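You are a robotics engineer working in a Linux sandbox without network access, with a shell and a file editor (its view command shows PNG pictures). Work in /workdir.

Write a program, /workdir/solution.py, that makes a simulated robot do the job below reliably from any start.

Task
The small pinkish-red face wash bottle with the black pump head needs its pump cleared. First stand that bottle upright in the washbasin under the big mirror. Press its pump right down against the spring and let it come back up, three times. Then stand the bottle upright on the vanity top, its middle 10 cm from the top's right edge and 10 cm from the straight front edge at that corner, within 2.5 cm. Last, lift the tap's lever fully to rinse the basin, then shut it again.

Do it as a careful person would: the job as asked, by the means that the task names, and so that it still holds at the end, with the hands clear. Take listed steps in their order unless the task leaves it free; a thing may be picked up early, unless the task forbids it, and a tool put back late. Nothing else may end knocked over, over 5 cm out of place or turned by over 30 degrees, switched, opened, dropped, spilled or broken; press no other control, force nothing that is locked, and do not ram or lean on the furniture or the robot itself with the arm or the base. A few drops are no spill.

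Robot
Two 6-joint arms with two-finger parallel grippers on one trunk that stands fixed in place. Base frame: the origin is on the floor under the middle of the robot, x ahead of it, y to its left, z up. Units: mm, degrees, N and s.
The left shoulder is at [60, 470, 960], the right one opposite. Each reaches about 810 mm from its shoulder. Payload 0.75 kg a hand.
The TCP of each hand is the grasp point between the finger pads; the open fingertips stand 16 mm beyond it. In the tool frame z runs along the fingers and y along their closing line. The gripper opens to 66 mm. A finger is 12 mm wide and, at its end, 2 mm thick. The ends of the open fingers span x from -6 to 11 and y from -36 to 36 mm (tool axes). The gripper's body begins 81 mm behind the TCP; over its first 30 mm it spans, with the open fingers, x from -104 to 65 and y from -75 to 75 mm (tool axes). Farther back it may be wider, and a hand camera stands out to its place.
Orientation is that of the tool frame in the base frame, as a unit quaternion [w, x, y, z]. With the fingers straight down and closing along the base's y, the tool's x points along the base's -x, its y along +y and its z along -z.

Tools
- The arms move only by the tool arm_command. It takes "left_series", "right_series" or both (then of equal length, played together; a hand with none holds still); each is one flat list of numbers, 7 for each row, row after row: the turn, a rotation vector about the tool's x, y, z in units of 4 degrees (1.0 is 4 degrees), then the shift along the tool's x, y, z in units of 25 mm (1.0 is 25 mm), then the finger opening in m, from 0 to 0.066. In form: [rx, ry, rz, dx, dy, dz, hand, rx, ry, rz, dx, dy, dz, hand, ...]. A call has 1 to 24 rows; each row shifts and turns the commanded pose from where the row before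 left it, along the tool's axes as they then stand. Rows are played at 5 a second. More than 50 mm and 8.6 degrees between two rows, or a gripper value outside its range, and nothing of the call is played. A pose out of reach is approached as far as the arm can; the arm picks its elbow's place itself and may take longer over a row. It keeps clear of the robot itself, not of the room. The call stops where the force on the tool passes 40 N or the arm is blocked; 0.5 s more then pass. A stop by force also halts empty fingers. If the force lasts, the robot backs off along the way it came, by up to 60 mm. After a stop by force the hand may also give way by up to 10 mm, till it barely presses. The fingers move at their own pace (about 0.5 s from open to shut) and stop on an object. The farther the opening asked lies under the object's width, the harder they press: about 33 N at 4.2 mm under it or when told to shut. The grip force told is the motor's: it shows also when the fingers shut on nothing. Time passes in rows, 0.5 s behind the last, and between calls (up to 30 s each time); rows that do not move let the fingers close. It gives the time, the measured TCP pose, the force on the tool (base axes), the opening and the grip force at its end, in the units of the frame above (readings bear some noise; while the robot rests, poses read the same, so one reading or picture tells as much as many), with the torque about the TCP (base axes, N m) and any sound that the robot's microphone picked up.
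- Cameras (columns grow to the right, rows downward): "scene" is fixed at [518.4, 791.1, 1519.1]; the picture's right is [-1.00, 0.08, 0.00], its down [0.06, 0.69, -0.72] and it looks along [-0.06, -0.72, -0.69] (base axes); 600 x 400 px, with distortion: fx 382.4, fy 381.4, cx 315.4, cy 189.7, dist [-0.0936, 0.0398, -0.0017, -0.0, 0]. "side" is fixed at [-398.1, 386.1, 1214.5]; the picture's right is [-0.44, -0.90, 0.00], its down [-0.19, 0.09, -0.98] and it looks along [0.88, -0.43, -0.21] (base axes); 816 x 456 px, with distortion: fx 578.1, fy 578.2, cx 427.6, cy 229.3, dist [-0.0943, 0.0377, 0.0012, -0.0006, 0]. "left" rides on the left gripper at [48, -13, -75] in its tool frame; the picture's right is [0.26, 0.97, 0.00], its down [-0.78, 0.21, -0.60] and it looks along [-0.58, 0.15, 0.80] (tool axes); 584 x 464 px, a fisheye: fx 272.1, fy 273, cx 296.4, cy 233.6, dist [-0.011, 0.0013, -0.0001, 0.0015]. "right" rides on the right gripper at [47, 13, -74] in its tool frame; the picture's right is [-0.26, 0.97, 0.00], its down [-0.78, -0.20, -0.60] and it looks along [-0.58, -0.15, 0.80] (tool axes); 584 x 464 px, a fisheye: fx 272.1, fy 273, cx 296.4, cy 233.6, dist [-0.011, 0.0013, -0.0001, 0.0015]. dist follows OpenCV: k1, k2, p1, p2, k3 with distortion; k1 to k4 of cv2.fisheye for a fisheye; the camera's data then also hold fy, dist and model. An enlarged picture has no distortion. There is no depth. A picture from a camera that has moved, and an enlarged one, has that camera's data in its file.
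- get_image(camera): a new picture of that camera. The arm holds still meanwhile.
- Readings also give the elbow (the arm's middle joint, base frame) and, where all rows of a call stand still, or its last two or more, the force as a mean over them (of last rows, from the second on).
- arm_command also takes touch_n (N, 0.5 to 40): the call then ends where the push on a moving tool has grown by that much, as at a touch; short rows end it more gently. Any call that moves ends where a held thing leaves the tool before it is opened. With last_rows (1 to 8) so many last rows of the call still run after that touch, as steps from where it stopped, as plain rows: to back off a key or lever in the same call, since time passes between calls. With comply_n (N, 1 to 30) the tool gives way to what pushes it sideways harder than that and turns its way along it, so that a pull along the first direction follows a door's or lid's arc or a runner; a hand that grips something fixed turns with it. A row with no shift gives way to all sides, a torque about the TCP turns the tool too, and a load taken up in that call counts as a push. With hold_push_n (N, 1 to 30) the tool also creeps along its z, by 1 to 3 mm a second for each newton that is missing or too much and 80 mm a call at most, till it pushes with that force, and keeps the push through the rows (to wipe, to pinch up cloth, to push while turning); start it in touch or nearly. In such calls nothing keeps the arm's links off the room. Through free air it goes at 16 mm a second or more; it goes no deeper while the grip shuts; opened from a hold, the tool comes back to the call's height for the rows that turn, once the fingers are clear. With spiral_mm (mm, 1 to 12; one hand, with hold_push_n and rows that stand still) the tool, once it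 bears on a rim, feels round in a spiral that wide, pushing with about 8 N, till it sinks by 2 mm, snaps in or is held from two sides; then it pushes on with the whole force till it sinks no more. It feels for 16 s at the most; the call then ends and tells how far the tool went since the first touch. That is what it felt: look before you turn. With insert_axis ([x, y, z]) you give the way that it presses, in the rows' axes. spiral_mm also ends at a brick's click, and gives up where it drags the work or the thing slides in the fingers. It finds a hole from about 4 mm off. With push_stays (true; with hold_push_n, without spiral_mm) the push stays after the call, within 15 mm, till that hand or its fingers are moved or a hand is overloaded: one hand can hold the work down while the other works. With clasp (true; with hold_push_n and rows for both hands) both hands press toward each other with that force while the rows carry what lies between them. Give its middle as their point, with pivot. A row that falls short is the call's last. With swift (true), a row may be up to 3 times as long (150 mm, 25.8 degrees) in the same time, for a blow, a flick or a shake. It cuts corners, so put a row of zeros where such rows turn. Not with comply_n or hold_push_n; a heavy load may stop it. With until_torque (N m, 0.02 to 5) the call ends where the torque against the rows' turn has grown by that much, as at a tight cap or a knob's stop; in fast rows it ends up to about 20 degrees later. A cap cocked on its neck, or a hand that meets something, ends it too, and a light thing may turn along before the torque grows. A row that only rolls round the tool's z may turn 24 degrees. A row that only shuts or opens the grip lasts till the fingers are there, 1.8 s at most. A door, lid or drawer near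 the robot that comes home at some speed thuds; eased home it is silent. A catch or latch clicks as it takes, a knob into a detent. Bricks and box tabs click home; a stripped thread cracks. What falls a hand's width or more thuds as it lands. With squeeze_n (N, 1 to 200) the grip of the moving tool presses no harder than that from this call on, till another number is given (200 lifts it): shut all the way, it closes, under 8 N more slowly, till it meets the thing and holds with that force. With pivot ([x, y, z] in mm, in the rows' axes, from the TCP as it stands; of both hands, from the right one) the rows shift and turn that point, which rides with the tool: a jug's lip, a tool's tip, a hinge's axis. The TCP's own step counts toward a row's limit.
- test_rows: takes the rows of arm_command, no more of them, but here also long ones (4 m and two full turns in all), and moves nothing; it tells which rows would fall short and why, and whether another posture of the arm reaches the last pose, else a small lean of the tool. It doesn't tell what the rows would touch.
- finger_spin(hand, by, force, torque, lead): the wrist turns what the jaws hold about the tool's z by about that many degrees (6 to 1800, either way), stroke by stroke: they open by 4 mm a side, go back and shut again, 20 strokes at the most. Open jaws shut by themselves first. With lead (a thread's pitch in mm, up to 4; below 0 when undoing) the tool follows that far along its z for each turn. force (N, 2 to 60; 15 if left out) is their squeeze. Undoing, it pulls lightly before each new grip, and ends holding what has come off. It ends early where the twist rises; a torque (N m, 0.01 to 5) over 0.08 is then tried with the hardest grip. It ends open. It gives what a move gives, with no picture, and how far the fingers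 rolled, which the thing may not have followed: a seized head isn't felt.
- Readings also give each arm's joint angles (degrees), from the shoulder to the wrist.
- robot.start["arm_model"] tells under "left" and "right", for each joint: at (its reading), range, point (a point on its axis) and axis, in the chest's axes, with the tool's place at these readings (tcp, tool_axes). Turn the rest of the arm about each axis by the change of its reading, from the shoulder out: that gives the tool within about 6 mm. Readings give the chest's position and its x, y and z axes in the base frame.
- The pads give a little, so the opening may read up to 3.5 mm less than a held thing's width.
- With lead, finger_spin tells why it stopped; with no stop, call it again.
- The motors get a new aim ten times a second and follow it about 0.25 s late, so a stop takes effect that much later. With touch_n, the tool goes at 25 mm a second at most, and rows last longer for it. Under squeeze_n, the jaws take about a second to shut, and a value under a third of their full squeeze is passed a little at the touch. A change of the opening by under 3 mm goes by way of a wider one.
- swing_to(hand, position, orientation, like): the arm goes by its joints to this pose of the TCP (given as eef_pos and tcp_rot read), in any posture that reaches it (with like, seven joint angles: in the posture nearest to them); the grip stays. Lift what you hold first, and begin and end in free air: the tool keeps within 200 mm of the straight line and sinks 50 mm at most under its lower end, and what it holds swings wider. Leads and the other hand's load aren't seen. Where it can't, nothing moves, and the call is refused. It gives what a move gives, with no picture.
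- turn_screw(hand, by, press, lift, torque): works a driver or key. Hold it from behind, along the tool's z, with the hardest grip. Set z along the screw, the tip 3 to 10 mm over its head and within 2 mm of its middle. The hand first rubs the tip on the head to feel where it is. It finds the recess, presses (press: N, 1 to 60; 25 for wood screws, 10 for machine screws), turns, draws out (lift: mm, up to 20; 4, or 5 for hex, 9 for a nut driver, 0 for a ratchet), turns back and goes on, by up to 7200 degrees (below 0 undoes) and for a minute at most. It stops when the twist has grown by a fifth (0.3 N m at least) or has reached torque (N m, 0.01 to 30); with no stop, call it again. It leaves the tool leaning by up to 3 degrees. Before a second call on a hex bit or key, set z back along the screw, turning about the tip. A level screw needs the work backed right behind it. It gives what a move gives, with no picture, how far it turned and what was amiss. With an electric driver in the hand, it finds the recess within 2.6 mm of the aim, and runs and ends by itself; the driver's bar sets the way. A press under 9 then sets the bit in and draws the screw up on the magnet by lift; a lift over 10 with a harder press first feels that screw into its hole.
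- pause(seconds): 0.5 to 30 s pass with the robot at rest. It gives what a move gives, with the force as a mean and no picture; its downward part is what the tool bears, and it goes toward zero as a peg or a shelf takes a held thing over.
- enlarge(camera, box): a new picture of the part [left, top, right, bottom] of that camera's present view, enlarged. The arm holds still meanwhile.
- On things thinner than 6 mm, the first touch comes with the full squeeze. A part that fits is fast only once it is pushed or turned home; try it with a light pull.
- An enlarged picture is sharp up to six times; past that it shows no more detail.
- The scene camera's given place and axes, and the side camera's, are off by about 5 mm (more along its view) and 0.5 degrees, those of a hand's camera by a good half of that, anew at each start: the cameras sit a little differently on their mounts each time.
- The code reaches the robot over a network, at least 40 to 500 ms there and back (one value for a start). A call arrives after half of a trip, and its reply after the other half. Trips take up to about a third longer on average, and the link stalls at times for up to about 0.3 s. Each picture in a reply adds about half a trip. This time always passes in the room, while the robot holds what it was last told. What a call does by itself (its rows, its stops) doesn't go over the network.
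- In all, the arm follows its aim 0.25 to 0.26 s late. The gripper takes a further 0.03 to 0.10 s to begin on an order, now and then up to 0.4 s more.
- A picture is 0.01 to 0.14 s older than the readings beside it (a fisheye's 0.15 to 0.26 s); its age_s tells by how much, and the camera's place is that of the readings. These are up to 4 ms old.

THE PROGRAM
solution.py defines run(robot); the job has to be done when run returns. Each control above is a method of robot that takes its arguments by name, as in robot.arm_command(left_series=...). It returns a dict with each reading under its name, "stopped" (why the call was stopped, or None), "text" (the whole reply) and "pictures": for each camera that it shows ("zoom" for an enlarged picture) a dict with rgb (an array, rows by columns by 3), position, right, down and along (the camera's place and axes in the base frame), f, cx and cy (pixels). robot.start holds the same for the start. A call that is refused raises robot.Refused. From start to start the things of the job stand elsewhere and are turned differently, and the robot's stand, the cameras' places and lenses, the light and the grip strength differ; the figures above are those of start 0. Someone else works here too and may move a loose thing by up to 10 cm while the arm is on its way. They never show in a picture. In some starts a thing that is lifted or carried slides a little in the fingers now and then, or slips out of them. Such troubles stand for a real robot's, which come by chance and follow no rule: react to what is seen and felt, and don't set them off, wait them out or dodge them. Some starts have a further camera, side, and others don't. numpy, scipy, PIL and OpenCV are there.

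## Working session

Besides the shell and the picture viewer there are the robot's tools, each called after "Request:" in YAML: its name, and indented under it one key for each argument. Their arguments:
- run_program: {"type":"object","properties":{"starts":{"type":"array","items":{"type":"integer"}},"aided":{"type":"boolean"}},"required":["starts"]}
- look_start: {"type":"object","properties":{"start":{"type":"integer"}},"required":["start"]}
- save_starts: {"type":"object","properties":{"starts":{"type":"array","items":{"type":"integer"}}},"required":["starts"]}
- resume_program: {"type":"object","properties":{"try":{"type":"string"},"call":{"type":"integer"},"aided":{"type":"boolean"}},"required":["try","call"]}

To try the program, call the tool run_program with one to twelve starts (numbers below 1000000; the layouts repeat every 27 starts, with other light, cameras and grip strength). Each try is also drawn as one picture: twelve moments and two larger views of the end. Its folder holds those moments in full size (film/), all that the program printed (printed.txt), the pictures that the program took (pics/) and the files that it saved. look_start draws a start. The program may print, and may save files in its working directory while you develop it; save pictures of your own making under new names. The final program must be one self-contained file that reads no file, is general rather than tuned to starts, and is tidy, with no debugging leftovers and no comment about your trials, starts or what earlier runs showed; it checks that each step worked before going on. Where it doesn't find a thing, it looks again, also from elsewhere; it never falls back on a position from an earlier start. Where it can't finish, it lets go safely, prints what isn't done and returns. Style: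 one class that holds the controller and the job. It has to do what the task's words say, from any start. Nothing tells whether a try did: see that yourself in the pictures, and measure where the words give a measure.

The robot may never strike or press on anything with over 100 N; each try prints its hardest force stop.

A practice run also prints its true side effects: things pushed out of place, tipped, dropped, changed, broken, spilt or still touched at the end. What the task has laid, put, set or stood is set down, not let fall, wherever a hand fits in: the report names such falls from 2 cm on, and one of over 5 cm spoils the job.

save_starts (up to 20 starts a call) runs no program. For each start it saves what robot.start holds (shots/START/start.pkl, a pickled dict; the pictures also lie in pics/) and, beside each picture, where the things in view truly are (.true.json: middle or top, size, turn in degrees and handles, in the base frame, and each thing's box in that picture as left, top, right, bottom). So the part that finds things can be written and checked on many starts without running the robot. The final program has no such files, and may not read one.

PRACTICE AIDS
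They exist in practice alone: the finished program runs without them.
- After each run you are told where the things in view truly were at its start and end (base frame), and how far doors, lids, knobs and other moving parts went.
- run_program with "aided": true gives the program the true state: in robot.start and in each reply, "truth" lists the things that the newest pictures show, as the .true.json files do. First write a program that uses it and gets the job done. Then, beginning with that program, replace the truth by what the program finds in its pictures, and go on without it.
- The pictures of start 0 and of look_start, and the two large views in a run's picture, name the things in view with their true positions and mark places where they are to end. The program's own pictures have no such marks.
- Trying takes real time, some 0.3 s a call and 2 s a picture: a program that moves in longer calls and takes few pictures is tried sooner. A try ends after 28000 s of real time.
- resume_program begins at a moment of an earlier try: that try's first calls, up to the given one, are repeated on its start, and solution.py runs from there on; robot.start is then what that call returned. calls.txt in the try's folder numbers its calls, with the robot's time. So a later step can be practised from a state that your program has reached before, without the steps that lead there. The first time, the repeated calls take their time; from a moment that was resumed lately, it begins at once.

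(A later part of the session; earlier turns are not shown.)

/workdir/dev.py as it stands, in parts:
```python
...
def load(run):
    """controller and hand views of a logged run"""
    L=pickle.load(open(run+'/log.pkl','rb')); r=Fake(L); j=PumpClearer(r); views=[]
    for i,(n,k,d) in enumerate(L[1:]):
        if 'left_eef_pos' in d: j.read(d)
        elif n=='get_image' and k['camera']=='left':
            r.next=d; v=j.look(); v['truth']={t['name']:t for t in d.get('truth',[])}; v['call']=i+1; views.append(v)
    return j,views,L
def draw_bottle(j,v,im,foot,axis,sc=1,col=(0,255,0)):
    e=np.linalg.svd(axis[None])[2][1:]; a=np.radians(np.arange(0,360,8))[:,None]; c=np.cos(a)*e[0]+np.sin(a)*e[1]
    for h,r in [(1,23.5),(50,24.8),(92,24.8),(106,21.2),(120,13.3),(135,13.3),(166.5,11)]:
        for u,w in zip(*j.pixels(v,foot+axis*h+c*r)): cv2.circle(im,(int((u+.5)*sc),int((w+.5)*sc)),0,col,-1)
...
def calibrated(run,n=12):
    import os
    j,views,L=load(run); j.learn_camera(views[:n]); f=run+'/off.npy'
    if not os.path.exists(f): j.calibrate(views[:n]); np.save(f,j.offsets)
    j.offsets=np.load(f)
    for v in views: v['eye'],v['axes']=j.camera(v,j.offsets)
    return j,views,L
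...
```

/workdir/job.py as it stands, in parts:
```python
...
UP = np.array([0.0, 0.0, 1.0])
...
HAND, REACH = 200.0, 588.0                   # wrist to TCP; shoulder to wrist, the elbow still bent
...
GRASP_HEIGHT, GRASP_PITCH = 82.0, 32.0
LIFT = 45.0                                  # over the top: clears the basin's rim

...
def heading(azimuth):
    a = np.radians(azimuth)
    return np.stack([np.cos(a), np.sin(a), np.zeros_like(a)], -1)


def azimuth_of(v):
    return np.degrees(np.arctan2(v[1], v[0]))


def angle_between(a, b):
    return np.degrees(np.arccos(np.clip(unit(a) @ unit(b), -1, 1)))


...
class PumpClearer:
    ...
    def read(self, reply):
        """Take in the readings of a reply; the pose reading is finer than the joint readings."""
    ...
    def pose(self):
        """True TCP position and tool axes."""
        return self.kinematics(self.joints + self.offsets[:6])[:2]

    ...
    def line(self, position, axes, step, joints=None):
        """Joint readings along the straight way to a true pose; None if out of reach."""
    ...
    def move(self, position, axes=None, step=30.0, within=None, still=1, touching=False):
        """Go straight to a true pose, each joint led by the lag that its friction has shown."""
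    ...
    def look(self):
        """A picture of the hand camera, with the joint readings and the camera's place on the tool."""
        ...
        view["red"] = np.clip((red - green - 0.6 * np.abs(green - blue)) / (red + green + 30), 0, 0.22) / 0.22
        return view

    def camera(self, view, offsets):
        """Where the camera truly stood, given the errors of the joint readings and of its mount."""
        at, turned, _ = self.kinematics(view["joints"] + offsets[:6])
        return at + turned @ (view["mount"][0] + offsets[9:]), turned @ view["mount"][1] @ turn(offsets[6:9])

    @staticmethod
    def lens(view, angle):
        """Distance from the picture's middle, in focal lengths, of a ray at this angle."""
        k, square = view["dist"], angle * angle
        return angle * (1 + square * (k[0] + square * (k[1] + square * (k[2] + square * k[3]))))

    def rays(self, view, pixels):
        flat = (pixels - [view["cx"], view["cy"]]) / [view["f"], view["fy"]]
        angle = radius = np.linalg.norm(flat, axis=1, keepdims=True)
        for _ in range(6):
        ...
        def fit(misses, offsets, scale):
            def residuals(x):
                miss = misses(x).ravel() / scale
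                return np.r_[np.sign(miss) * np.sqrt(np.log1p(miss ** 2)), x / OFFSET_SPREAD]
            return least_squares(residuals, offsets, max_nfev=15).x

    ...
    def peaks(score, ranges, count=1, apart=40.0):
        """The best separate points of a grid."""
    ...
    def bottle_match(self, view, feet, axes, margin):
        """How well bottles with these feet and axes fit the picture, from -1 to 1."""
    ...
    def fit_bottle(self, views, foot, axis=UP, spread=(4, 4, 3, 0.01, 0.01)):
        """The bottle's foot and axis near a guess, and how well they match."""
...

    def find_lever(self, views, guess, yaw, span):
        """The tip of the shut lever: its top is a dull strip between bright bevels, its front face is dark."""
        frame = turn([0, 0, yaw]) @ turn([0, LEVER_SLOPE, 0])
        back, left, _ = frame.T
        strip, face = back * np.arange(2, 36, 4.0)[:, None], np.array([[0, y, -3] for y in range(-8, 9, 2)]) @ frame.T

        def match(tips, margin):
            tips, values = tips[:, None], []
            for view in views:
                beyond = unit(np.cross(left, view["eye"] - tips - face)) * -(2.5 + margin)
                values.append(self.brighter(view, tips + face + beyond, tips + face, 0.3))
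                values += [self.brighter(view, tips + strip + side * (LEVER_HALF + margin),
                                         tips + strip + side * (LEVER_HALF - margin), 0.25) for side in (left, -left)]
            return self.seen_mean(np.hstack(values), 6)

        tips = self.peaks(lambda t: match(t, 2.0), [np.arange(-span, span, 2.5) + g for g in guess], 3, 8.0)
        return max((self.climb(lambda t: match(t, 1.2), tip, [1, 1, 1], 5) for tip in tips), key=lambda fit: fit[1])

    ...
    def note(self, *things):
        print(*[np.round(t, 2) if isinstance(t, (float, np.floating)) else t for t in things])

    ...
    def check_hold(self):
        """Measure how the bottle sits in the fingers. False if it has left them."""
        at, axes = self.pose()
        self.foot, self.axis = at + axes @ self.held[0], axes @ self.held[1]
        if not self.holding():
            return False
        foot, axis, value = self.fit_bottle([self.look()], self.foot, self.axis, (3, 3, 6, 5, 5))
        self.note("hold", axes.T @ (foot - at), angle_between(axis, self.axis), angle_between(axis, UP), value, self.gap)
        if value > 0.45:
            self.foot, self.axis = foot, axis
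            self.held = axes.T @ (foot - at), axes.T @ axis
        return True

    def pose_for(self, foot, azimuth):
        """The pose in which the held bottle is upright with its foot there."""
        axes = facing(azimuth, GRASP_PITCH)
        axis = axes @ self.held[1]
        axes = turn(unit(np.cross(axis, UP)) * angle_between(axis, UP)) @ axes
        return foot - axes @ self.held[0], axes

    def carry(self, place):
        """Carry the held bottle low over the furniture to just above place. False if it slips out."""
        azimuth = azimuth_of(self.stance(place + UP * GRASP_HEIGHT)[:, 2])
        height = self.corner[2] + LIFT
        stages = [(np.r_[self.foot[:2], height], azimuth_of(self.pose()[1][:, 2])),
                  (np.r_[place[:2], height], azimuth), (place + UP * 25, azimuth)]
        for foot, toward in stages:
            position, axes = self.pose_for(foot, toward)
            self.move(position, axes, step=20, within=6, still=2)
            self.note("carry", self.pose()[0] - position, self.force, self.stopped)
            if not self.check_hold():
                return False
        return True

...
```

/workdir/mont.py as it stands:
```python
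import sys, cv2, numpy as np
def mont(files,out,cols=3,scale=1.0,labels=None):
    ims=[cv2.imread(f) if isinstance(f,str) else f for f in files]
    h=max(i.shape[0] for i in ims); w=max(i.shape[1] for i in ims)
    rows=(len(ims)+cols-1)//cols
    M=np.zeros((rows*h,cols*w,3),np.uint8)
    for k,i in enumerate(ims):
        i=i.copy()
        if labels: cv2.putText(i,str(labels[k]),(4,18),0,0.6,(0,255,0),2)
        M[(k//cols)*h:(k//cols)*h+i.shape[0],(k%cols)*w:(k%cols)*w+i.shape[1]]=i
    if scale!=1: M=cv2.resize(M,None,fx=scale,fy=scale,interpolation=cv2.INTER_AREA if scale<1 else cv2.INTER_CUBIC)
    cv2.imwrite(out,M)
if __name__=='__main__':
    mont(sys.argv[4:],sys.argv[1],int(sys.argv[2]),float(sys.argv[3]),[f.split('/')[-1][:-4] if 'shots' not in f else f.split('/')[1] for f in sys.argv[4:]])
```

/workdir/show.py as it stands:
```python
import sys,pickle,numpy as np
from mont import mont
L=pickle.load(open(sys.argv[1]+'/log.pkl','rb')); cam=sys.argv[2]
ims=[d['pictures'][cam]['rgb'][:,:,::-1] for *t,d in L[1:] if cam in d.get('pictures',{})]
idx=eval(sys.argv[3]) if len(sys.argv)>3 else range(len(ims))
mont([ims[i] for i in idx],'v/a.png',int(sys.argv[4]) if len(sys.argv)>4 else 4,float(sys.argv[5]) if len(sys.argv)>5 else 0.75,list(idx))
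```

```bash
cd /workdir && cat runs/007_start5/notes.txt; cat runs/007_start0/notes.txt
```

```text
24 calibrated [-0.   0.5 -0.5  1.7 -0.8 -2.2 -0.3  0.2  0.1 -3.   5.1 -3.2] 1970 1265 755 0.39  | bottle:[581.0, -37.0, 898.0],0 e pump:-0.0,  lever:-0.0,
24 drain [589.8 289.2 720.6] 0.77  | bottle:[581.0, -37.0, 898.0],0 e pump:-0.0,  lever:-0.0,
24 corner [ 421.1 -215.9  824.5] -0.37 0.82  | bottle:[581.0, -37.0, 898.0],0 e pump:-0.0,  lever:-0.0,
24 bottle [583.  -45.3 825.5] 0.41  | bottle:[581.0, -37.0, 898.0],0 e pump:-0.0,  lever:-0.0,
27 locate [582.  -44.9 826.5] 0.6  | bottle:[581.0, -37.0, 898.0],0 e pump:-0.0,  lever:-0.0,
32 at bottle True [-0.9 -0.2 -1.4] [0.2 0.2 2. ] 0.61  | bottle:[581.0, -37.0, 898.0],0 e pump:-0.0,  lever:-0.0,
35 carry [-0.5 -1.5 -2.8] [ 14.1 -11.2  -8.1] None  | bottle:[580.0, -38.0, 937.0],0 e pump:-0.0,  lever:-0.0,
36 hold [66.5  0.1 41.7] 0.24 0.41 0.62 48.8  | bottle:[580.0, -38.0, 937.0],0 e pump:-0.0,  lever:-0.0,
37 carry [-1.2  1.6  4.8] [16.5 -3.1 -1.3] None  | bottle:[543.0, 274.0, 921.0],33 e pump:-0.0,  lever:-0.0,
38 hold [39.3 -7.2 78.6] 26.44 26.64 0.34 48.4  | bottle:[543.0, 274.0, 921.0],33 e pump:-0.0,  lever:-0.0,
39 carry [-3.7 -2.1  0.2] [-2.8  0.7  5.3] None  | bottle:[541.0, 270.0, 792.0],33 e pump:-0.0,  lever:-0.0,
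40 hold [58.1  0.8 47.3] 6.22 6.06 0.35 48.4  | bottle:[541.0, 270.0, 792.0],33 e pump:-0.0,  lever:-0.0,
42 feel [0.9 0.5 1.9] [535.4 288.7 807.7] [-11.8   1.9   8.9] 48.4 None  | bottle:[546.0, 267.0, 782.0],52 e pump:-0.0,  lever:-0.0,
43 feel [0.6 0.1 1.9] [535.6 289.1 804.2] [-11.3   1.1   8.4] 48.4 None  | bottle:[547.0, 266.0, 779.0],56 e pump:-0.0,  lever:-0.0,
44 feel [-0.3  0.3  2.1] [536.6 289.  800.5] [-12.4   1.1   9. ] 48.4 None  | bottle:[548.0, 266.0, 777.0],59 e pump:-0.0,  lever:-0.0,
45 feel [ 0.8 -1.   2.4] [535.5 290.2 796.7] [ 1.7 -0.4  6.5] 48.4 None  | bottle:[548.0, 266.0, 774.0],62 e pump:-0.0,  lever:-0.0,
46 feel [0.2 0.3 3.6] [536.1 289.  792. ] [-12.3   0.1   6.9] 48.4 None  | bottle:[549.0, 264.0, 770.0],66 e pump:-0.0,  lever:-0.0,
47 feel [0.5 0.  2.7] [535.8 289.2 789.4] [-0.9  1.   5.1] 48.4 None  | bottle:[549.0, 264.0, 769.0],68 e pump:-0.0,  lever:-0.0,
48 feel [0.5 0.2 2.9] [535.7 289.1 785.7] [-11.7   1.4   9. ] 48.4 None  | bottle:[549.0, 263.0, 766.0],71 e pump:-0.0,  lever:-0.0,
49 feel [ 0.5 -0.1  3.4] [535.8 289.4 781.7] [-11.3   1.5   8.2] 48.4 None  | bottle:[549.0, 263.0, 763.0],74 e pump:-0.0,  lever:-0.0,
50 feel [ 0.3 -0.1  2.7] [536.  289.3 778.9] [-11.8   0.3   8.3] 48.4 None  | bottle:[550.0, 262.0, 761.0],76 e pump:-0.0,  lever:-0.0,
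51 feel [0.7 0.  3.9] [535.5 289.3 774.2] [-11.    0.7   7.3] 48.4 None  | bottle:[550.0, 262.0, 758.0],79 e pump:-0.0,  lever:-0.0,
52 feel [0.1 0.  3.7] [536.2 289.3 770.9] [-11.3   0.6   7.9] 48.4 None  | bottle:[550.0, 262.0, 756.0],81 e pump:-0.0,  lever:-0.0,
53 feel [ 0.6 -0.2  3.8] [535.7 289.5 767.3] [-11.3   1.2   7. ] 48.4 None  | bottle:[550.0, 262.0, 753.0],84 e pump:-0.0,  lever:-0.0,
54 feel [-0.9 -0.1  2.6] [537.1 289.4 765. ] [-11.2   1.5   8.9] 48.4 None  | bottle:[552.0, 261.0, 752.0],85 e pump:-0.0,  lever:-0.0,
55 feel [-3.   0.7 -1. ] [539.2 288.5 765.1] [-10.3   2.7  11.7] 48.4 None  | bottle:[554.0, 260.0, 752.0],85 e pump:-0.0,  lever:-0.0,
56 feel [-3.1  1.1 -4.5] [539.4 288.1 765.1] [ 6.  -0.1  9.4] 48.4 None  | bottle:[554.0, 260.0, 752.0],85 e pump:-0.0,  lever:-0.0,
57 feel [-3.1  1.1 -7.7] [539.4 288.1 764.8] [ 2.5  2.3 12.6] 48.4 None  | bottle:[554.0, 260.0, 752.0],85 e pump:-0.0,  lever:-0.0,
57 set down False [  4.3  -2.2 -34.3]  | bottle:[554.0, 260.0, 752.0],85 e pump:-0.0,  lever:-0.0,
62 locate [477.7 402.1 688.5] 0.31  | bottle:[570.0, 271.0, 747.0],90 e pump:-0.0,  lever:-0.0,
66 locate [468.4 406.2 688.1] 0.39  | bottle:[570.0, 271.0, 747.0],90 e pump:-0.0,  lever:-0.0,
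Traceback (most recent call last):
  File "solution.py", line 754, in run
    try: _run(r)
         ~~~~^^^
  File "solution.py", line 731, in run
    PumpClearer(robot).work()
    ~~~~~~~~~~~~~~~~~~~~~~~^^
  File "solution.py", line 723, in work
    self.into_basin()
    ~~~~~~~~~~~~~~~^^
  File "solution.py", line 653, in into_basin
    self.stand_at(self.drain - heading(self.yaw) * (DRAIN_RADIUS + RADIUS), 20)
    ~~~~~~~~~~~~~^^^^^^^^^^^^^^^^^^^^^^^^^^^^^^^^^^^^^^^^^^^^^^^^^^^^^^^^^^^^^^
  File "solution.py", line 622, in stand_at
    if not self.locate():
           ~~~~~~~~~~~^^
  File "solution.py", line 547, in locate
    raise RuntimeError("the bottle is not to be seen")
RuntimeError: the bottle is not to be seen
24 calibrated [ 0.   0.1  0.5  0.6  0.3 -0.6  0.1  0.   0.  -4.6  1.9  1.7] 1832 990 566 0.43  | bottle:[530.0, 38.0, 898.0],0 e pump:-0.0,  lever:-0.0,
24 drain [533.8 342.8 719.5] 0.67  | bottle:[530.0, 38.0, 898.0],0 e pump:-0.0,  lever:-0.0,
24 corner [ 373.8 -162.8  823.1] 0.13 0.87  | bottle:[530.0, 38.0, 898.0],0 e pump:-0.0,  lever:-0.0,
24 bottle [527.9  34.1 825.3] 0.5  | bottle:[530.0, 38.0, 898.0],0 e pump:-0.0,  lever:-0.0,
27 locate [526.8  34.6 825.2] 0.73  | bottle:[530.0, 38.0, 898.0],0 e pump:-0.0,  lever:-0.0,
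31 at bottle True [-0.   0.5  0.6] [ 0.4 -0.5  2.6] 0.69  | bottle:[530.0, 38.0, 898.0],0 e pump:-0.0,  lever:-0.0,
34 carry [ 0.8  0.2 -0.1] [11.5 -8.1 -7.6] None  | bottle:[531.0, 38.0, 939.0],1 e pump:-0.0,  lever:-0.0,
35 hold [70.1  0.6 43.7] 1.56 1.89 0.68 48.1  | bottle:[531.0, 38.0, 939.0],1 e pump:-0.0,  lever:-0.0,
36 carry [-0.8 -0.9  5.4] [16.4 -1.2 -6.3] None  | bottle:[483.0, 344.0, 946.0],1 e pump:-0.0,  lever:-0.0,
37 hold [68.4  1.1 39.9] 4.3 3.61 0.67 48.1  | bottle:[483.0, 344.0, 946.0],1 e pump:-0.0,  lever:-0.0,
38 carry [-0.1 -2.4 -2.6] [-10.1  -1.6   4.8] None  | bottle:[483.0, 344.0, 811.0],3 e pump:-0.0,  lever:-0.0,
39 hold [65.5  1.  41.1] 2.46 1.76 0.66 48.1  | bottle:[483.0, 344.0, 811.0],3 e pump:-0.0,  lever:-0.0,
41 feel [ 0.4  0.7 -0. ] [479.7 342.4 807.3] [-11.4  -1.4   5.5] 48.1 None  | bottle:[484.0, 346.0, 797.0],1 e pump:-0.0,  lever:-0.0,
42 feel [ 0.2 -1.2  1.4] [479.8 344.3 802.3] [-12.2  -2.5   6.5] 48.1 None  | bottle:[484.0, 348.0, 792.0],0 e pump:-0.0,  lever:-0.0,
43 feel [-0.3  0.5 -0.3] [480.3 342.6 800.6] [-12.6   2.3   7.7] 48.1 None  | bottle:[484.0, 346.0, 791.0],0 e pump:-0.0,  lever:-0.0,
44 feel [-1.1  1.1 -3.4] [481.1 342.  800.2] [-13.1   1.2  11.8] 48.1 None  | bottle:[485.0, 346.0, 790.0],0 e pump:-0.0,  lever:-0.0,
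45 feel [-1.4  1.  -6.9] [481.5 342.1 800.2] [-10.5   0.1  14. ] 48.1 None  | bottle:[486.0, 346.0, 790.0],0 e pump:-0.0,  lever:-0.0,
45 set down True [ 2.3 -1.6  3.4]  | bottle:[486.0, 346.0, 790.0],0 e pump:-0.0,  lever:-0.0,
50 locate [483.1 337.7 717.8] 0.73  | bottle:[485.0, 343.0, 790.0],0 e pump:-0.0,  lever:-0.0,
54 pump [481.2 340.3 717.7] 0.45 0.6  | bottle:[485.0, 343.0, 790.0],0 e pump:-0.0,  lever:-0.0,
58 feel [-0.7 -2.9  1.6] [484.7 340.2 904.2] [ 4.3 -3.   5.9] 0.0 None  | bottle:[485.0, 343.0, 790.0],0 e pump:-0.0,  lever:-0.0,
59 feel [-0.1  0.6  0.1] [484.  336.6 901.7] [-0.9  1.1  6.6] 0.0 None  | bottle:[485.0, 341.0, 791.0],1 e pump:1.5,  lever:-0.0,
60 feel [-0.7  0.1 -1.5] [484.6 337.1 899.2] [ 5.5 -0.9 10.7] 0.0 None  | bottle:[485.0, 341.0, 791.0],1 e pump:4.0,  lever:-0.0,
61 feel [-0.6  0.5 -2.9] [484.6 336.8 896.7] [ 6.7 -0.1 10.9] 0.0 None  | bottle:[485.0, 341.0, 791.0],1 e pump:6.4,  lever:-0.0,
62 feel [-1.   0.7 -5.5] [485.  336.6 895.2] [ 6.  -0.4 12.3] 0.0 None  | bottle:[486.0, 341.0, 791.0],1 e pump:7.9,  lever:-0.0,
63 feel [-0.2  0.1 -6.1] [484.1 337.2 891.8] [ 7.9 -0.5 15. ] 0.0 None  | bottle:[485.0, 341.0, 791.0],1 e pump:11.1,  lever:-0.0,
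64 feel [-0.9  0.4 -8.8] [484.8 336.9 890.5] [ 6.1 -0.4 15.9] 0.0 None  | bottle:[486.0, 341.0, 791.0],1 e pump:12.3,  lever:-0.0,
65 feel [ -1.8  -0.1 -12.2] [485.7 337.3 889.9] [ 9.8 -1.1 22. ] 0.0 None  | bottle:[486.0, 341.0, 791.0],1 e pump:13.0,  lever:-0.0,
65 pressed True [  1.8   0.1 -11.8]  | bottle:[486.0, 341.0, 791.0],1 e pump:13.0,  lever:-0.0,
72 feel [0.1 0.2 1.6] [483.9 337.  904.1] [ 3.7 -2.5  6.8] 0.0 None  | bottle:[485.0, 342.0, 790.0],0 e pump:-0.0,  lever:-0.0,
73 feel [-0.2  0.   1.2] [484.1 337.2 900.5] [ 2.7 -0.2  6.2] 0.0 None  | bottle:[485.0, 342.0, 790.0],0 e pump:2.1,  lever:-0.0,
74 feel [-0.7  0.1 -1. ] [484.6 337.1 898.7] [ 3.4 -2.   8.7] 0.0 None  | bottle:[485.0, 342.0, 791.0],0 e pump:3.9,  lever:-0.0,
75 feel [-0.4  0.2 -2.6] [484.4 337.1 896.3] [ 3.7 -1.5 10.8] 0.0 None  | bottle:[485.0, 342.0, 791.0],0 e pump:6.2,  lever:-0.0,
76 feel [-0.6 -0.1 -5.2] [484.6 337.4 894.9] [ 4.2 -1.9 13.4] 0.0 None  | bottle:[486.0, 342.0, 791.0],0 e pump:7.7,  lever:-0.0,
77 feel [-0.4  0.3 -6.6] [484.3 337.  892.3] [ 4.7 -3.1 15.1] 0.0 None  | bottle:[486.0, 342.0, 790.0],0 e pump:10.3,  lever:-0.0,
78 feel [-1.   0.4 -8.5] [484.9 336.9 890.2] [ 4.6 -1.8 16.6] 0.0 None  | bottle:[486.0, 342.0, 791.0],0 e pump:12.2,  lever:-0.0,
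79 feel [ -1.9  -0.2 -11.8] [485.8 337.5 889.5] [ 9.6 -3.3 22.7] 0.0 None  | bottle:[486.0, 342.0, 791.0],1 e pump:13.0,  lever:-0.0,
80 feel [ -2.2  -0.3 -15.8] [486.1 337.5 889.5] [ 9.8 -3.  27.2] 0.0 None  | bottle:[486.0, 342.0, 791.0],1 e pump:13.0,  lever:-0.0,
80 pressed True [  2.2   0.3 -12.2]  | bottle:[486.0, 342.0, 791.0],1 e pump:13.0,  lever:-0.0,
86 feel [-0.5  0.2 -2. ] [484.5 337.1 907.7] [1.8 0.6 6.2] 0.0 None  | bottle:[486.0, 342.0, 790.0],0 e pump:-0.0,  lever:-0.0,
87 feel [-1.2  0.5 -2.6] [485.2 336.7 904.3] [ 4.7 -0.2  5.9] 0.0 None  | bottle:[486.0, 342.0, 790.0],0 e pump:-0.0,  lever:-0.0,
88 feel [-0.5  0.2 -3.4] [484.4 337.  901.1] [ 5.  -2.   7.5] 0.0 None  | bottle:[486.0, 342.0, 791.0],0 e pump:1.5,  lever:-0.0,
89 feel [-0.6  0.4 -5.6] [484.5 336.9 899.3] [ 4.3 -1.1  9.5] 0.0 None  | bottle:[486.0, 342.0, 791.0],0 e pump:3.3,  lever:-0.0,
90 feel [-0.5  0.3 -7.2] [484.5 337.  896.9] [ 5.1 -1.4 11.5] 0.0 None  | bottle:[486.0, 342.0, 790.0],0 e pump:5.8,  lever:-0.0,
91 feel [-0.8  0.2 -9. ] [484.8 337.1 894.7] [ 4.1 -3.2 12.8] 0.0 None  | bottle:[486.0, 342.0, 790.0],0 e pump:8.0,  lever:-0.0,
92 feel [ -0.8   0.4 -10.6] [484.7 336.9 892.3] [ 4.9 -2.5 14.8] 0.0 None  | bottle:[486.0, 342.0, 790.0],0 e pump:10.2,  lever:-0.0,
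93 feel [ -0.9   0.1 -12. ] [484.8 337.1 889.7] [ 6.2 -1.1 15.9] 0.0 None  | bottle:[486.0, 342.0, 790.0],0 e pump:12.8,  lever:-0.0,
94 feel [ -1.6   0.3 -15.6] [485.5 336.9 889.3] [10.3 -4.3 22.7] 0.0 None  | bottle:[486.0, 342.0, 791.0],0 e pump:13.0,  lever:-0.0,
95 feel [ -2.1   0.4 -19.7] [486.  336.9 889.5] [10.2 -3.9 27.5] 0.0 None  | bottle:[487.0, 342.0, 791.0],1 e pump:13.0,  lever:-0.0,
95 pressed True [  2.1  -0.4 -12.3]  | bottle:[487.0, 342.0, 791.0],1 e pump:13.0,  lever:-0.0,
101 locate [483.4 337.6 717.7] 0.74  | bottle:[486.0, 342.0, 790.0],0 e pump:-0.0,  lever:-0.0,
105 at bottle True [-1.1 -0.9  0.9] [-2.4  2.   2.1] 0.63  | bottle:[486.0, 342.0, 790.0],0 e pump:-0.0,  lever:-0.0,
107 carry [-0.4  1.1 -2.1] [ -0.9  -0.8 -11.5] None  | bottle:[485.0, 343.0, 937.0],0 e pump:-0.0,  lever:-0.0,
108 hold [67.7  1.6 39.5] 0.9 1.08 0.66 47.7  | bottle:[485.0, 343.0, 937.0],0 e pump:-0.0,  lever:-0.0,
111 carry [ 3.1  2.4 -3.6] [ 18.5 -18.4  -6. ] None  | bottle:[480.0, -57.0, 933.0],1 e pump:-0.0,  lever:-0.0,
112 hold [71.6  1.2 41.5] 1.29 1.19 0.69 47.7  | bottle:[480.0, -57.0, 933.0],1 e pump:-0.0,  lever:-0.0,
113 carry [ 0.2  0.8 -2.3] [-14.6  15.6   0.5] None  | bottle:[478.0, -60.0, 919.0],1 e pump:-0.0,  lever:-0.0,
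114 hold [70.5  1.  41.7] 0.15 0.55 0.68 47.7  | bottle:[478.0, -60.0, 919.0],1 e pump:-0.0,  lever:-0.0,
116 feel [ 0.7  0.3 -0.3] [473.3 -66.2 915.6] [1.3 0.9 3. ] 47.7 None  | bottle:[477.0, -60.0, 906.0],1 e pump:-0.0,  lever:-0.0,
117 feel [-0.6 -0.4 -0.5] [474.6 -65.4 912.4] [ 0.8 -2.1  3.3] 47.7 None  | bottle:[478.0, -59.0, 902.0],1 e pump:-0.0,  lever:-0.0,
118 feel [ 0.8  1.4 -0.6] [473.2 -67.2 909. ] [ 2.5 -0.9  3.7] 47.7 None  | bottle:[477.0, -61.0, 899.0],1 e pump:-0.0,  lever:-0.0,
119 feel [-0.9  0.9 -3.7] [474.9 -66.7 908.6] [ 3.2 -2.9  4.7] 47.7 None  | bottle:[478.0, -61.0, 899.0],0 e pump:-0.0,  lever:-0.0,
120 feel [-1.3  0.9 -7.1] [475.2 -66.7 908.5] [ 2.6 -3.5  6.8] 47.7 None  | bottle:[479.0, -61.0, 899.0],0 e pump:-0.0,  lever:-0.0,
120 set down True [ 1.6 -1.7  3.6]  | bottle:[479.0, -61.0, 899.0],0 e pump:-0.0,  lever:-0.0,
125 locate [475.2 -65.  825.7] 0.71  | bottle:[479.0, -61.0, 898.0],0 e pump:-0.0,  lever:-0.0,
132 lever [599.4 345.2 960. ] [ 1.7 -0.8 -0.4] 0.67  | bottle:[479.0, -61.0, 898.0],0 e pump:-0.0,  lever:-0.0,
135 lever held 25.5 [0.5 0.2 0. ]  | bottle:[479.0, -61.0, 898.0],0 e pump:-0.0,  lever:0.0,
136 feel [ 1.7 -0.   4.4] [616.9 345.4 955.6] [-20.6   4.2  -2.6] 25.5 None  | bottle:[479.0, -61.0, 898.0],0 e pump:-0.0,  lever:1.2,
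137 feel [2.  0.2 3. ] [619.6 345.2 962.9] [ -2.1  -0.4 -12. ] 25.2 None  | bottle:[479.0, -61.0, 898.0],0 e pump:-0.0,  lever:6.4,
138 feel [ 3.  -0.1  4.8] [622.2 345.5 966.7] [-24.7   6.3  -4.8] 25.5 None  | bottle:[479.0, -61.0, 898.0],0 e pump:-0.0,  lever:9.6,
139 feel [3.1 0.  5. ] [625.9 345.4 971.8] [-25.1   5.7  -5.2] 25.5 None  | bottle:[479.0, -61.0, 898.0],0 e pump:-0.0,  lever:13.9,
140 feel [ 1.7 -0.1  3.3] [631.5 345.5 978.5] [-26.1   5.1  -4.7] 25.5 None  | bottle:[479.0, -61.0, 898.0],0 e pump:-0.0,  lever:19.9,
141 feel [1.1 0.  2.4] [633.8 345.4 981.2] [-25.4   6.2  -4.5] 25.5 None  | bottle:[479.0, -61.0, 898.0],0 e pump:-0.0,  lever:22.5,
142 feel [-0.   0.1  1.6] [636.6 345.4 983.8] [-26.6   7.2  -3.6] 25.5 None  | bottle:[479.0, -61.0, 898.0],0 e pump:-0.0,  lever:25.1,
143 feel [-0.5  0.2  1.4] [638.8 345.2 985.8] [-25.6   6.5  -5. ] 25.5 None  | bottle:[479.0, -61.0, 898.0],0 e pump:-0.0,  lever:27.1,
144 feel [1.  0.3 1.9] [639.1 345.1 987. ] [-14.8   3.2 -15.2] 25.5 None  | bottle:[479.0, -61.0, 898.0],0 e pump:-0.0,  lever:27.9,
145 feel [2.4 0.5 3.9] [639.6 345.  986.6] [-30.5   6.2  -6. ] 25.5 None  | bottle:[479.0, -61.0, 898.0],0 e pump:-0.0,  lever:28.0,
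145 lever up True 24.83  | bottle:[479.0, -61.0, 898.0],0 e pump:-0.0,  lever:28.0,
148 feel [-1.9  0.4 -0.8] [636.  345.  983.6] [24.5 -5.1  2.8] 25.5 None  | bottle:[479.0, -61.0, 898.0],0 e pump:-0.0,  lever:24.7,
149 feel [-1.6  0.1 -1.3] [631.4 345.3 979.1] [25.7 -5.7  1.8] 25.5 None  | bottle:[479.0, -61.0, 898.0],0 e pump:-0.0,  lever:20.5,
150 feel [-2.6  0.1 -2.9] [628.5 345.3 975.4] [23.4 -6.6  0.9] 25.5 None  | bottle:[479.0, -61.0, 898.0],0 e pump:-0.0,  lever:17.1,
151 feel [-2.5 -0.  -3.8] [624.8 345.4 970.9] [23.8 -4.9  1.9] 25.5 None  | bottle:[479.0, -61.0, 898.0],0 e pump:-0.0,  lever:13.2,
152 feel [-2.2  0.2 -4.3] [621.4 345.2 965.6] [22.  -5.8  2.6] 25.5 None  | bottle:[479.0, -61.0, 898.0],0 e pump:-0.0,  lever:9.0,
153 feel [-3.  -0.  -5.7] [621.2 345.4 964.8] [19.  -5.4  4.2] 25.5 None  | bottle:[479.0, -61.0, 898.0],0 e pump:-0.0,  lever:8.7,
154 feel [-2.9 -0.  -6.1] [620.1 345.4 962.9] [19.6 -4.4  3.7] 25.5 None  | bottle:[479.0, -61.0, 898.0],0 e pump:-0.0,  lever:7.1,
155 feel [-2.  -0.  -4.1] [618.2 345.4 958.6] [ 3.9  0.6 10.2] 25.5 None  | bottle:[479.0, -61.0, 898.0],0 e pump:-0.0,  lever:4.1,
156 feel [-2.3  0.1 -4.5] [617.6 345.3 956.7] [ 1.3 -1.1 11.4] 25.5 None  | bottle:[479.0, -61.0, 898.0],0 e pump:-0.0,  lever:2.7,
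157 feel [-2.  -0.1 -4. ] [616.5 345.5 953.9] [ 1.6 -0.4 10.6] 25.5 None  | bottle:[479.0, -61.0, 898.0],0 e pump:-0.0,  lever:0.7,
158 feel [-2.6 -0.2 -5.3] [616.3 345.5 952.8] [ 3.5 -1.9 14.4] 25.5 None  | bottle:[479.0, -61.0, 898.0],0 e pump:-0.0,  lever:-0.0,
159 feel [-3.3 -0.2 -7.6] [616.3 345.5 952.8] [ 5.1 -2.  14.5] 25.5 None  | bottle:[479.0, -61.0, 898.0],0 e pump:-0.0,  lever:-0.0,
159 lever down True -0.61  | bottle:[479.0, -61.0, 898.0],0 e pump:-0.0,  lever:-0.0,
168 lever after [ 0.   0.1 -0.2] 0.68  | bottle:[479.0, -61.0, 898.0],0 e pump:-0.0,  lever:-0.0,
```

```bash
cd /workdir && python3 show.py runs/007_start5 left "range(13,19)" 3 1; cat runs/007_start5/calls.txt | sed -n 30,42p | cut -c1-200; ls runs/007_start5/film; python3 - <<'E'
import pickle,numpy as np
L=pickle.load(open('/workdir/runs/007_start5/log.pkl','rb'))
for i in (35,37,39):
    n,k,d=L[i]; print(d['text'][:700]); print(len(k['left_series'])//7)
E
```

```text
30 58.3 s arm_command
31 59.8 s arm_command
32 60.2 s get_image
33 62.2 s arm_command
34 64.1 s arm_command
35 65.8 s arm_command
36 66.2 s get_image
37 71.2 s arm_command
38 71.6 s get_image
39 74.7 s arm_command
40 75.0 s get_image
41 76.9 s arm_command
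42 78.2 s arm_command
00_0s.png
01_11s.png
02_17s.png
03_30s.png
04_50s.png
05_56s.png
06_71s.png
07_77s.png
08_87s.png
09_97s.png
10_103s.png
11_114s.png
time: 65.8
left_eef_pos: [579.2, -43.9, 944.7]
left_tcp_rot: [0.398, 0.468, 0.746, -0.258]
left_force: [7.9, -5.4, -9.1]
left_mean force: [14.05, -11.17, -8.05]
left_moment: [-0.26, -0.26, 0.24]
left_finger_gap: 48.8
left_grip_force: 20.9
left_joint angles: [38.9, 54.4, 0.0, 41.6, 38.1, 36.5, -46.5]
left_elbow: [277.2, 294.8, 1086.0]
right_eef_pos: [300.2, -469.9, 1158.0]
right_tcp_rot: [-0.006, -0.002, 1.0, 0.0]
right_force: [-0.9, 0.8, -0.3]
right_mean force: [0.04, 0.15, -0.27]
right_moment: [0.02, 0.0, -0.04]
right_finger_gap: 65.9
right_grip_force: 0.1
right_joint angles: [0.0, -19.1, 0.0, 90.7, 0.0, 109.1, -0.2]
right_elbow: [18.0, -470.1, 1262.8]
left joints allow a turn about the too
4
time: 71.2
left_eef_pos: [528.5, 290.2, 951.8]
left_tcp_rot: [0.416, 0.438, 0.759, -0.243]
left_force: [16.9, -3.2, -0.9]
left_mean force: [16.48, -3.12, -1.3]
left_moment: [0.38, -0.08, 0.32]
left_finger_gap: 48.4
left_grip_force: 21.1
left_joint angles: [5.0, 16.2, 0.0, 108.9, 76.8, 45.4, -109.1]
left_elbow: [200.0, 458.1, 1231.0]
right_eef_pos: [300.2, -469.9, 1158.0]
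right_tcp_rot: [-0.006, -0.002, 1.0, 0.0]
right_force: [0.1, -0.4, -0.6]
right_mean force: [-0.66, 0.0, -0.34]
right_moment: [0.0, -0.04, 0.0]
right_finger_gap: 65.9
right_grip_force: 0.0
right_joint angles: [0.0, -19.1, 0.0, 90.7, 0.0, 109.1, -0.2]
right_elbow: [18.0, -470.1, 1262.8]
left joints allow a turn about the tool'
19
time: 74.7
left_eef_pos: [526.4, 285.0, 825.9]
left_tcp_rot: [0.412, 0.429, 0.762, -0.255]
left_force: [-3.3, 0.9, 6.2]
left_mean force: [-2.77, 0.67, 5.31]
left_moment: [0.53, 0.09, 0.15]
left_finger_gap: 48.4
left_grip_force: 20.6
left_joint angles: [5.5, 33.4, 0.0, 111.7, 97.1, 44.8, -135.6]
left_elbow: [274.0, 450.2, 1178.1]
right_eef_pos: [300.2, -470.0, 1158.0]
right_tcp_rot: [-0.006, -0.002, 1.0, 0.0]
right_force: [0.4, -0.2, 1.1]
right_mean force: [-0.18, 0.28, 0.19]
right_moment: [0.02, -0.01, 0.01]
right_finger_gap: 65.9
right_grip_force: 0.1
right_joint angles: [0.0, -19.1, 0.0, 90.7, 0.0, 109.1, -0.2]
right_elbow: [18.0, -470.1, 1262.8]
left joints allow a turn about the tool's z
9
```

View /workdir/v/a.png

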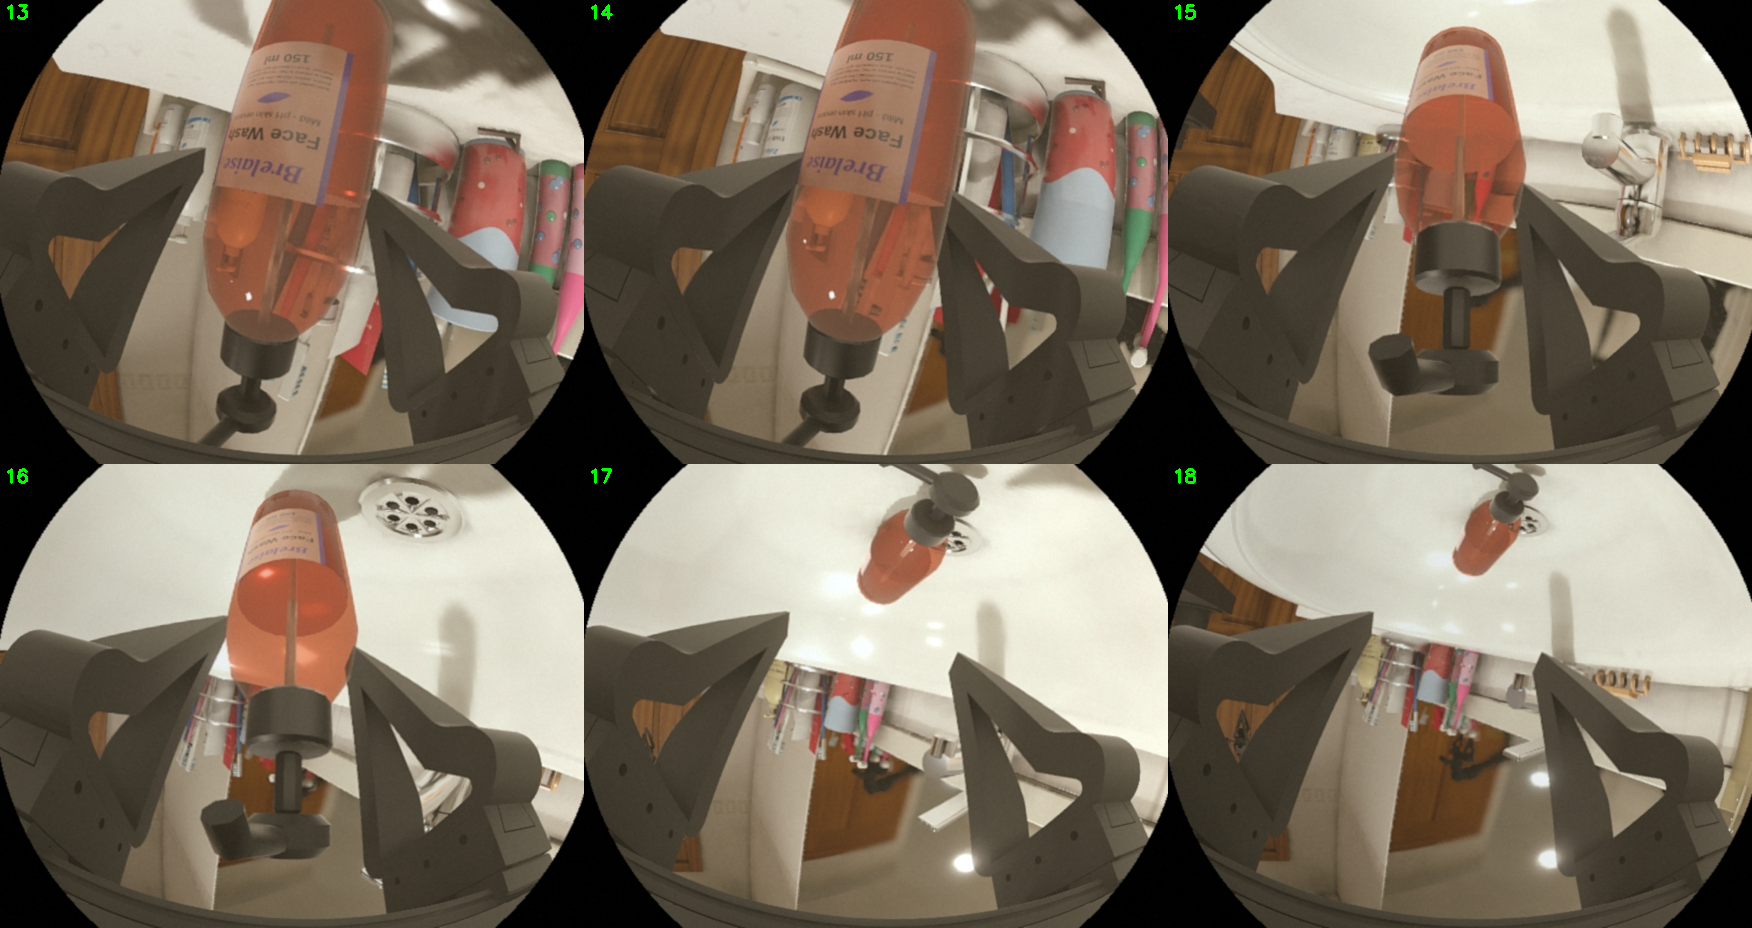

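View /workdir/runs/007_start5/film.png

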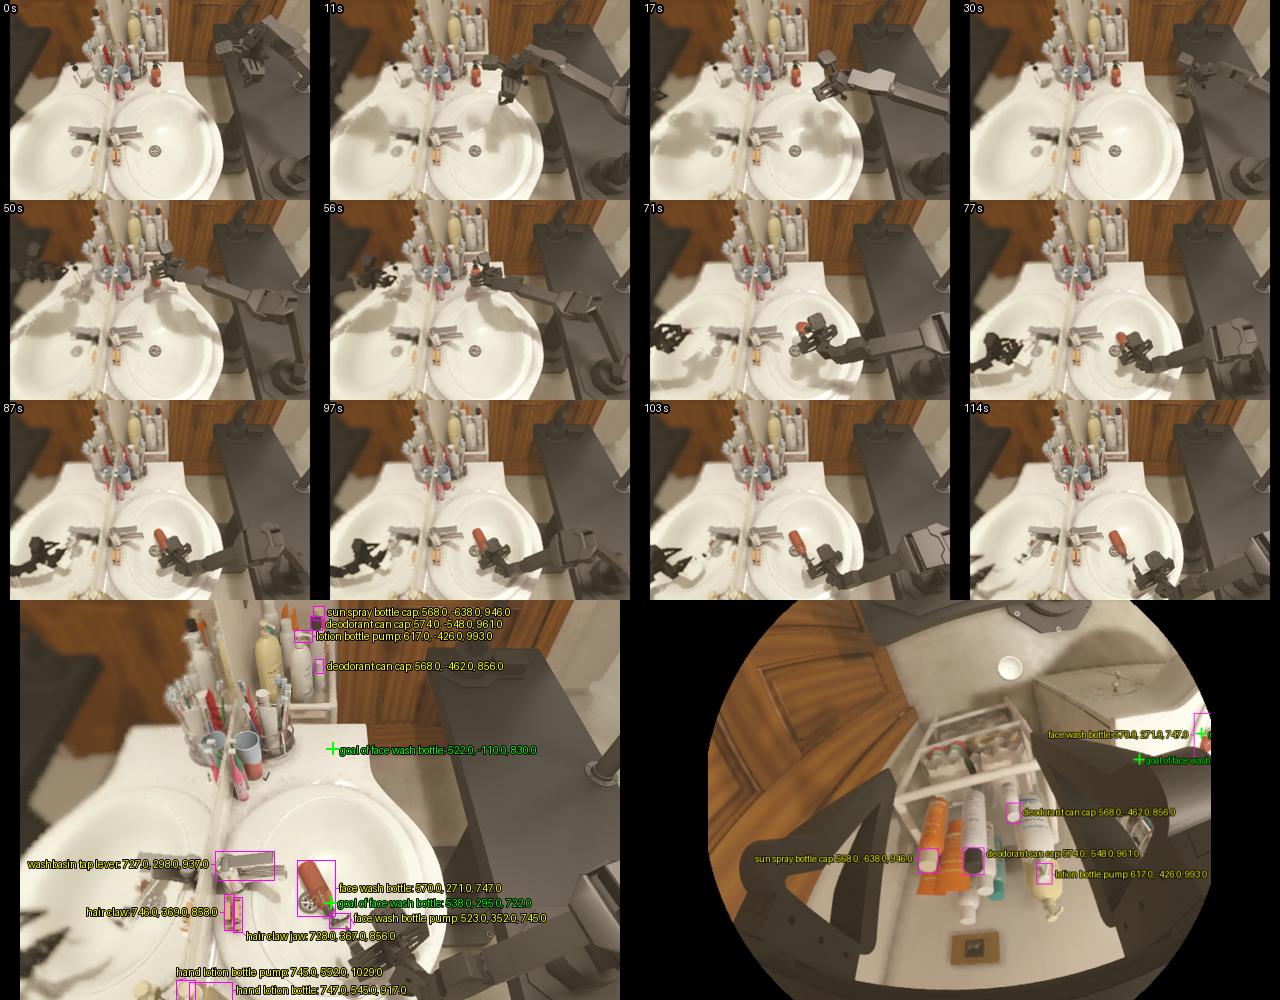

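```bash
cd /workdir && python3 - <<'E'
s=open('job.py').read()
s=s.replace("LIFT = 45.0  ","LIFT = 75.0  ")
old=s[s.index("        foot, axis, value = self.fit_bottle([self.look()], self.foot, self.axis, (3, 3, 6, 5, 5))"):s.index('        self.note("hold"')]
s=s.replace(old,"        foot, axis, value = self.find_held(self.look())\n")
s=s.replace('''    def find_lever(''','''    def find_held(self, view):
        """The bottle between the fingers, however it has slid along them or swung about their closing line."""
        at, axes = self.pose()

        def poses(guesses):
            height, depth, swing = guesses.T[..., None]
            swing = np.radians(swing)
            axis = -np.cos(swing) * axes[:, 0] - np.sin(swing) * axes[:, 2]
            return at - axis * height + np.cross(axes[:, 1], axis) * depth, axis

        ranges = [np.arange(45, 125, 4.0), np.arange(-28, 29, 4.0), np.arange(-30, 100, 4.0)]
        guesses = self.peaks(lambda g: self.bottle_match(view, *poses(g), 4.0), ranges, 2, 14.0)
        return max((self.fit_bottle([view], foot, axis, (2, 2, 2, 2, 2)) for foot, axis in zip(*poses(np.array(guesses)))),
                   key=lambda fit: fit[2])

    def find_lever(''')
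old=s[s.index("        height = self.corner[2] + LIFT\n"):s.index('            self.move(position, axes, step=20, within=6')]
s=s.replace(old,'''        height, start = self.corner[2] + LIFT, azimuth_of(self.pose()[1][:, 2])
        stages = [(np.r_[self.foot[:2], height], start), (np.r_[place[:2], height], azimuth), (place + UP * 25, azimuth)]
        for foot, toward in stages:
            position, axes = self.pose_for(foot, toward)
            position = self.drawn_in(position, axes)
''')
s=s.replace('''    @staticmethod
    def backed_off''','''    def drawn_in(self, position, axes):
        """The position, or the nearest on its level that is within easy reach."""
        wrist = position - HAND * axes[:, 2] - self.shoulder
        excess = np.hypot(*wrist[:2]) - np.sqrt(REACH ** 2 - wrist[2] ** 2)
        return position - heading(azimuth_of(wrist)) * max(excess, 0.0)

    @staticmethod
    def backed_off''')
open('job.py','w').write(s)
E
cat > t8.py <<'E'
from dev import *
PumpClearer.note=lambda *a:None
ims=[]
for run,idx in (('runs/007_start5',(14,15,16)),('runs/007_start0',(14,15,16))):
    j,views,L=calibrated(run)
    for i in idx:
        v=views[i]; j.joints=v['joints']; t=time.time(); f,a,val=j.find_held(v); at,ax=j.pose()
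        print(ax.T@(f-at),angle_between(a,UP),val,f+a*68,v['truth']['face wash bottle']['centre'],v['truth']['face wash bottle']['tilt'],time.time()-t)
        im=v['rgb'][:,:,::-1].copy(); draw_bottle(j,v,im,f,a); ims.append(im)
mont(ims,'v/a.png',3)
E
python3 t8.py
```

```text
[66.5  0.2 41.8] 0.3344036487114451 0.6214451509363511 [581.5 -46.5 935.2] [580.0, -38.0, 937.0] 0 0.6005227565765381
[ 24.4   3.2 105.6] 47.82775860181414 0.5835294087727865 [550.4 268.8 922.4] [543.0, 274.0, 921.0] 33 0.781355619430542
[ 4.8  7.6 67.7] 65.06615977809713 0.6523571374281397 [530.2 293.2 813.1] [541.0, 270.0, 792.0] 33 0.6586654186248779
[66.   1.  39.9] 1.3874349479112753 0.6677484085310751 [528.8  34.  939.2] [531.0, 38.0, 939.0] 1 0.6839680671691895
[67.8  1.  42.8] 1.366288804584638 0.6581304774564856 [480.3 340.2 943.9] [483.0, 344.0, 946.0] 1 0.5374548435211182
[67.9  1.3 42.8] 2.6153606388844453 0.6594215280869428 [479.6 341.2 808.7] [483.0, 344.0, 811.0] 3 0.6409130096435547
```

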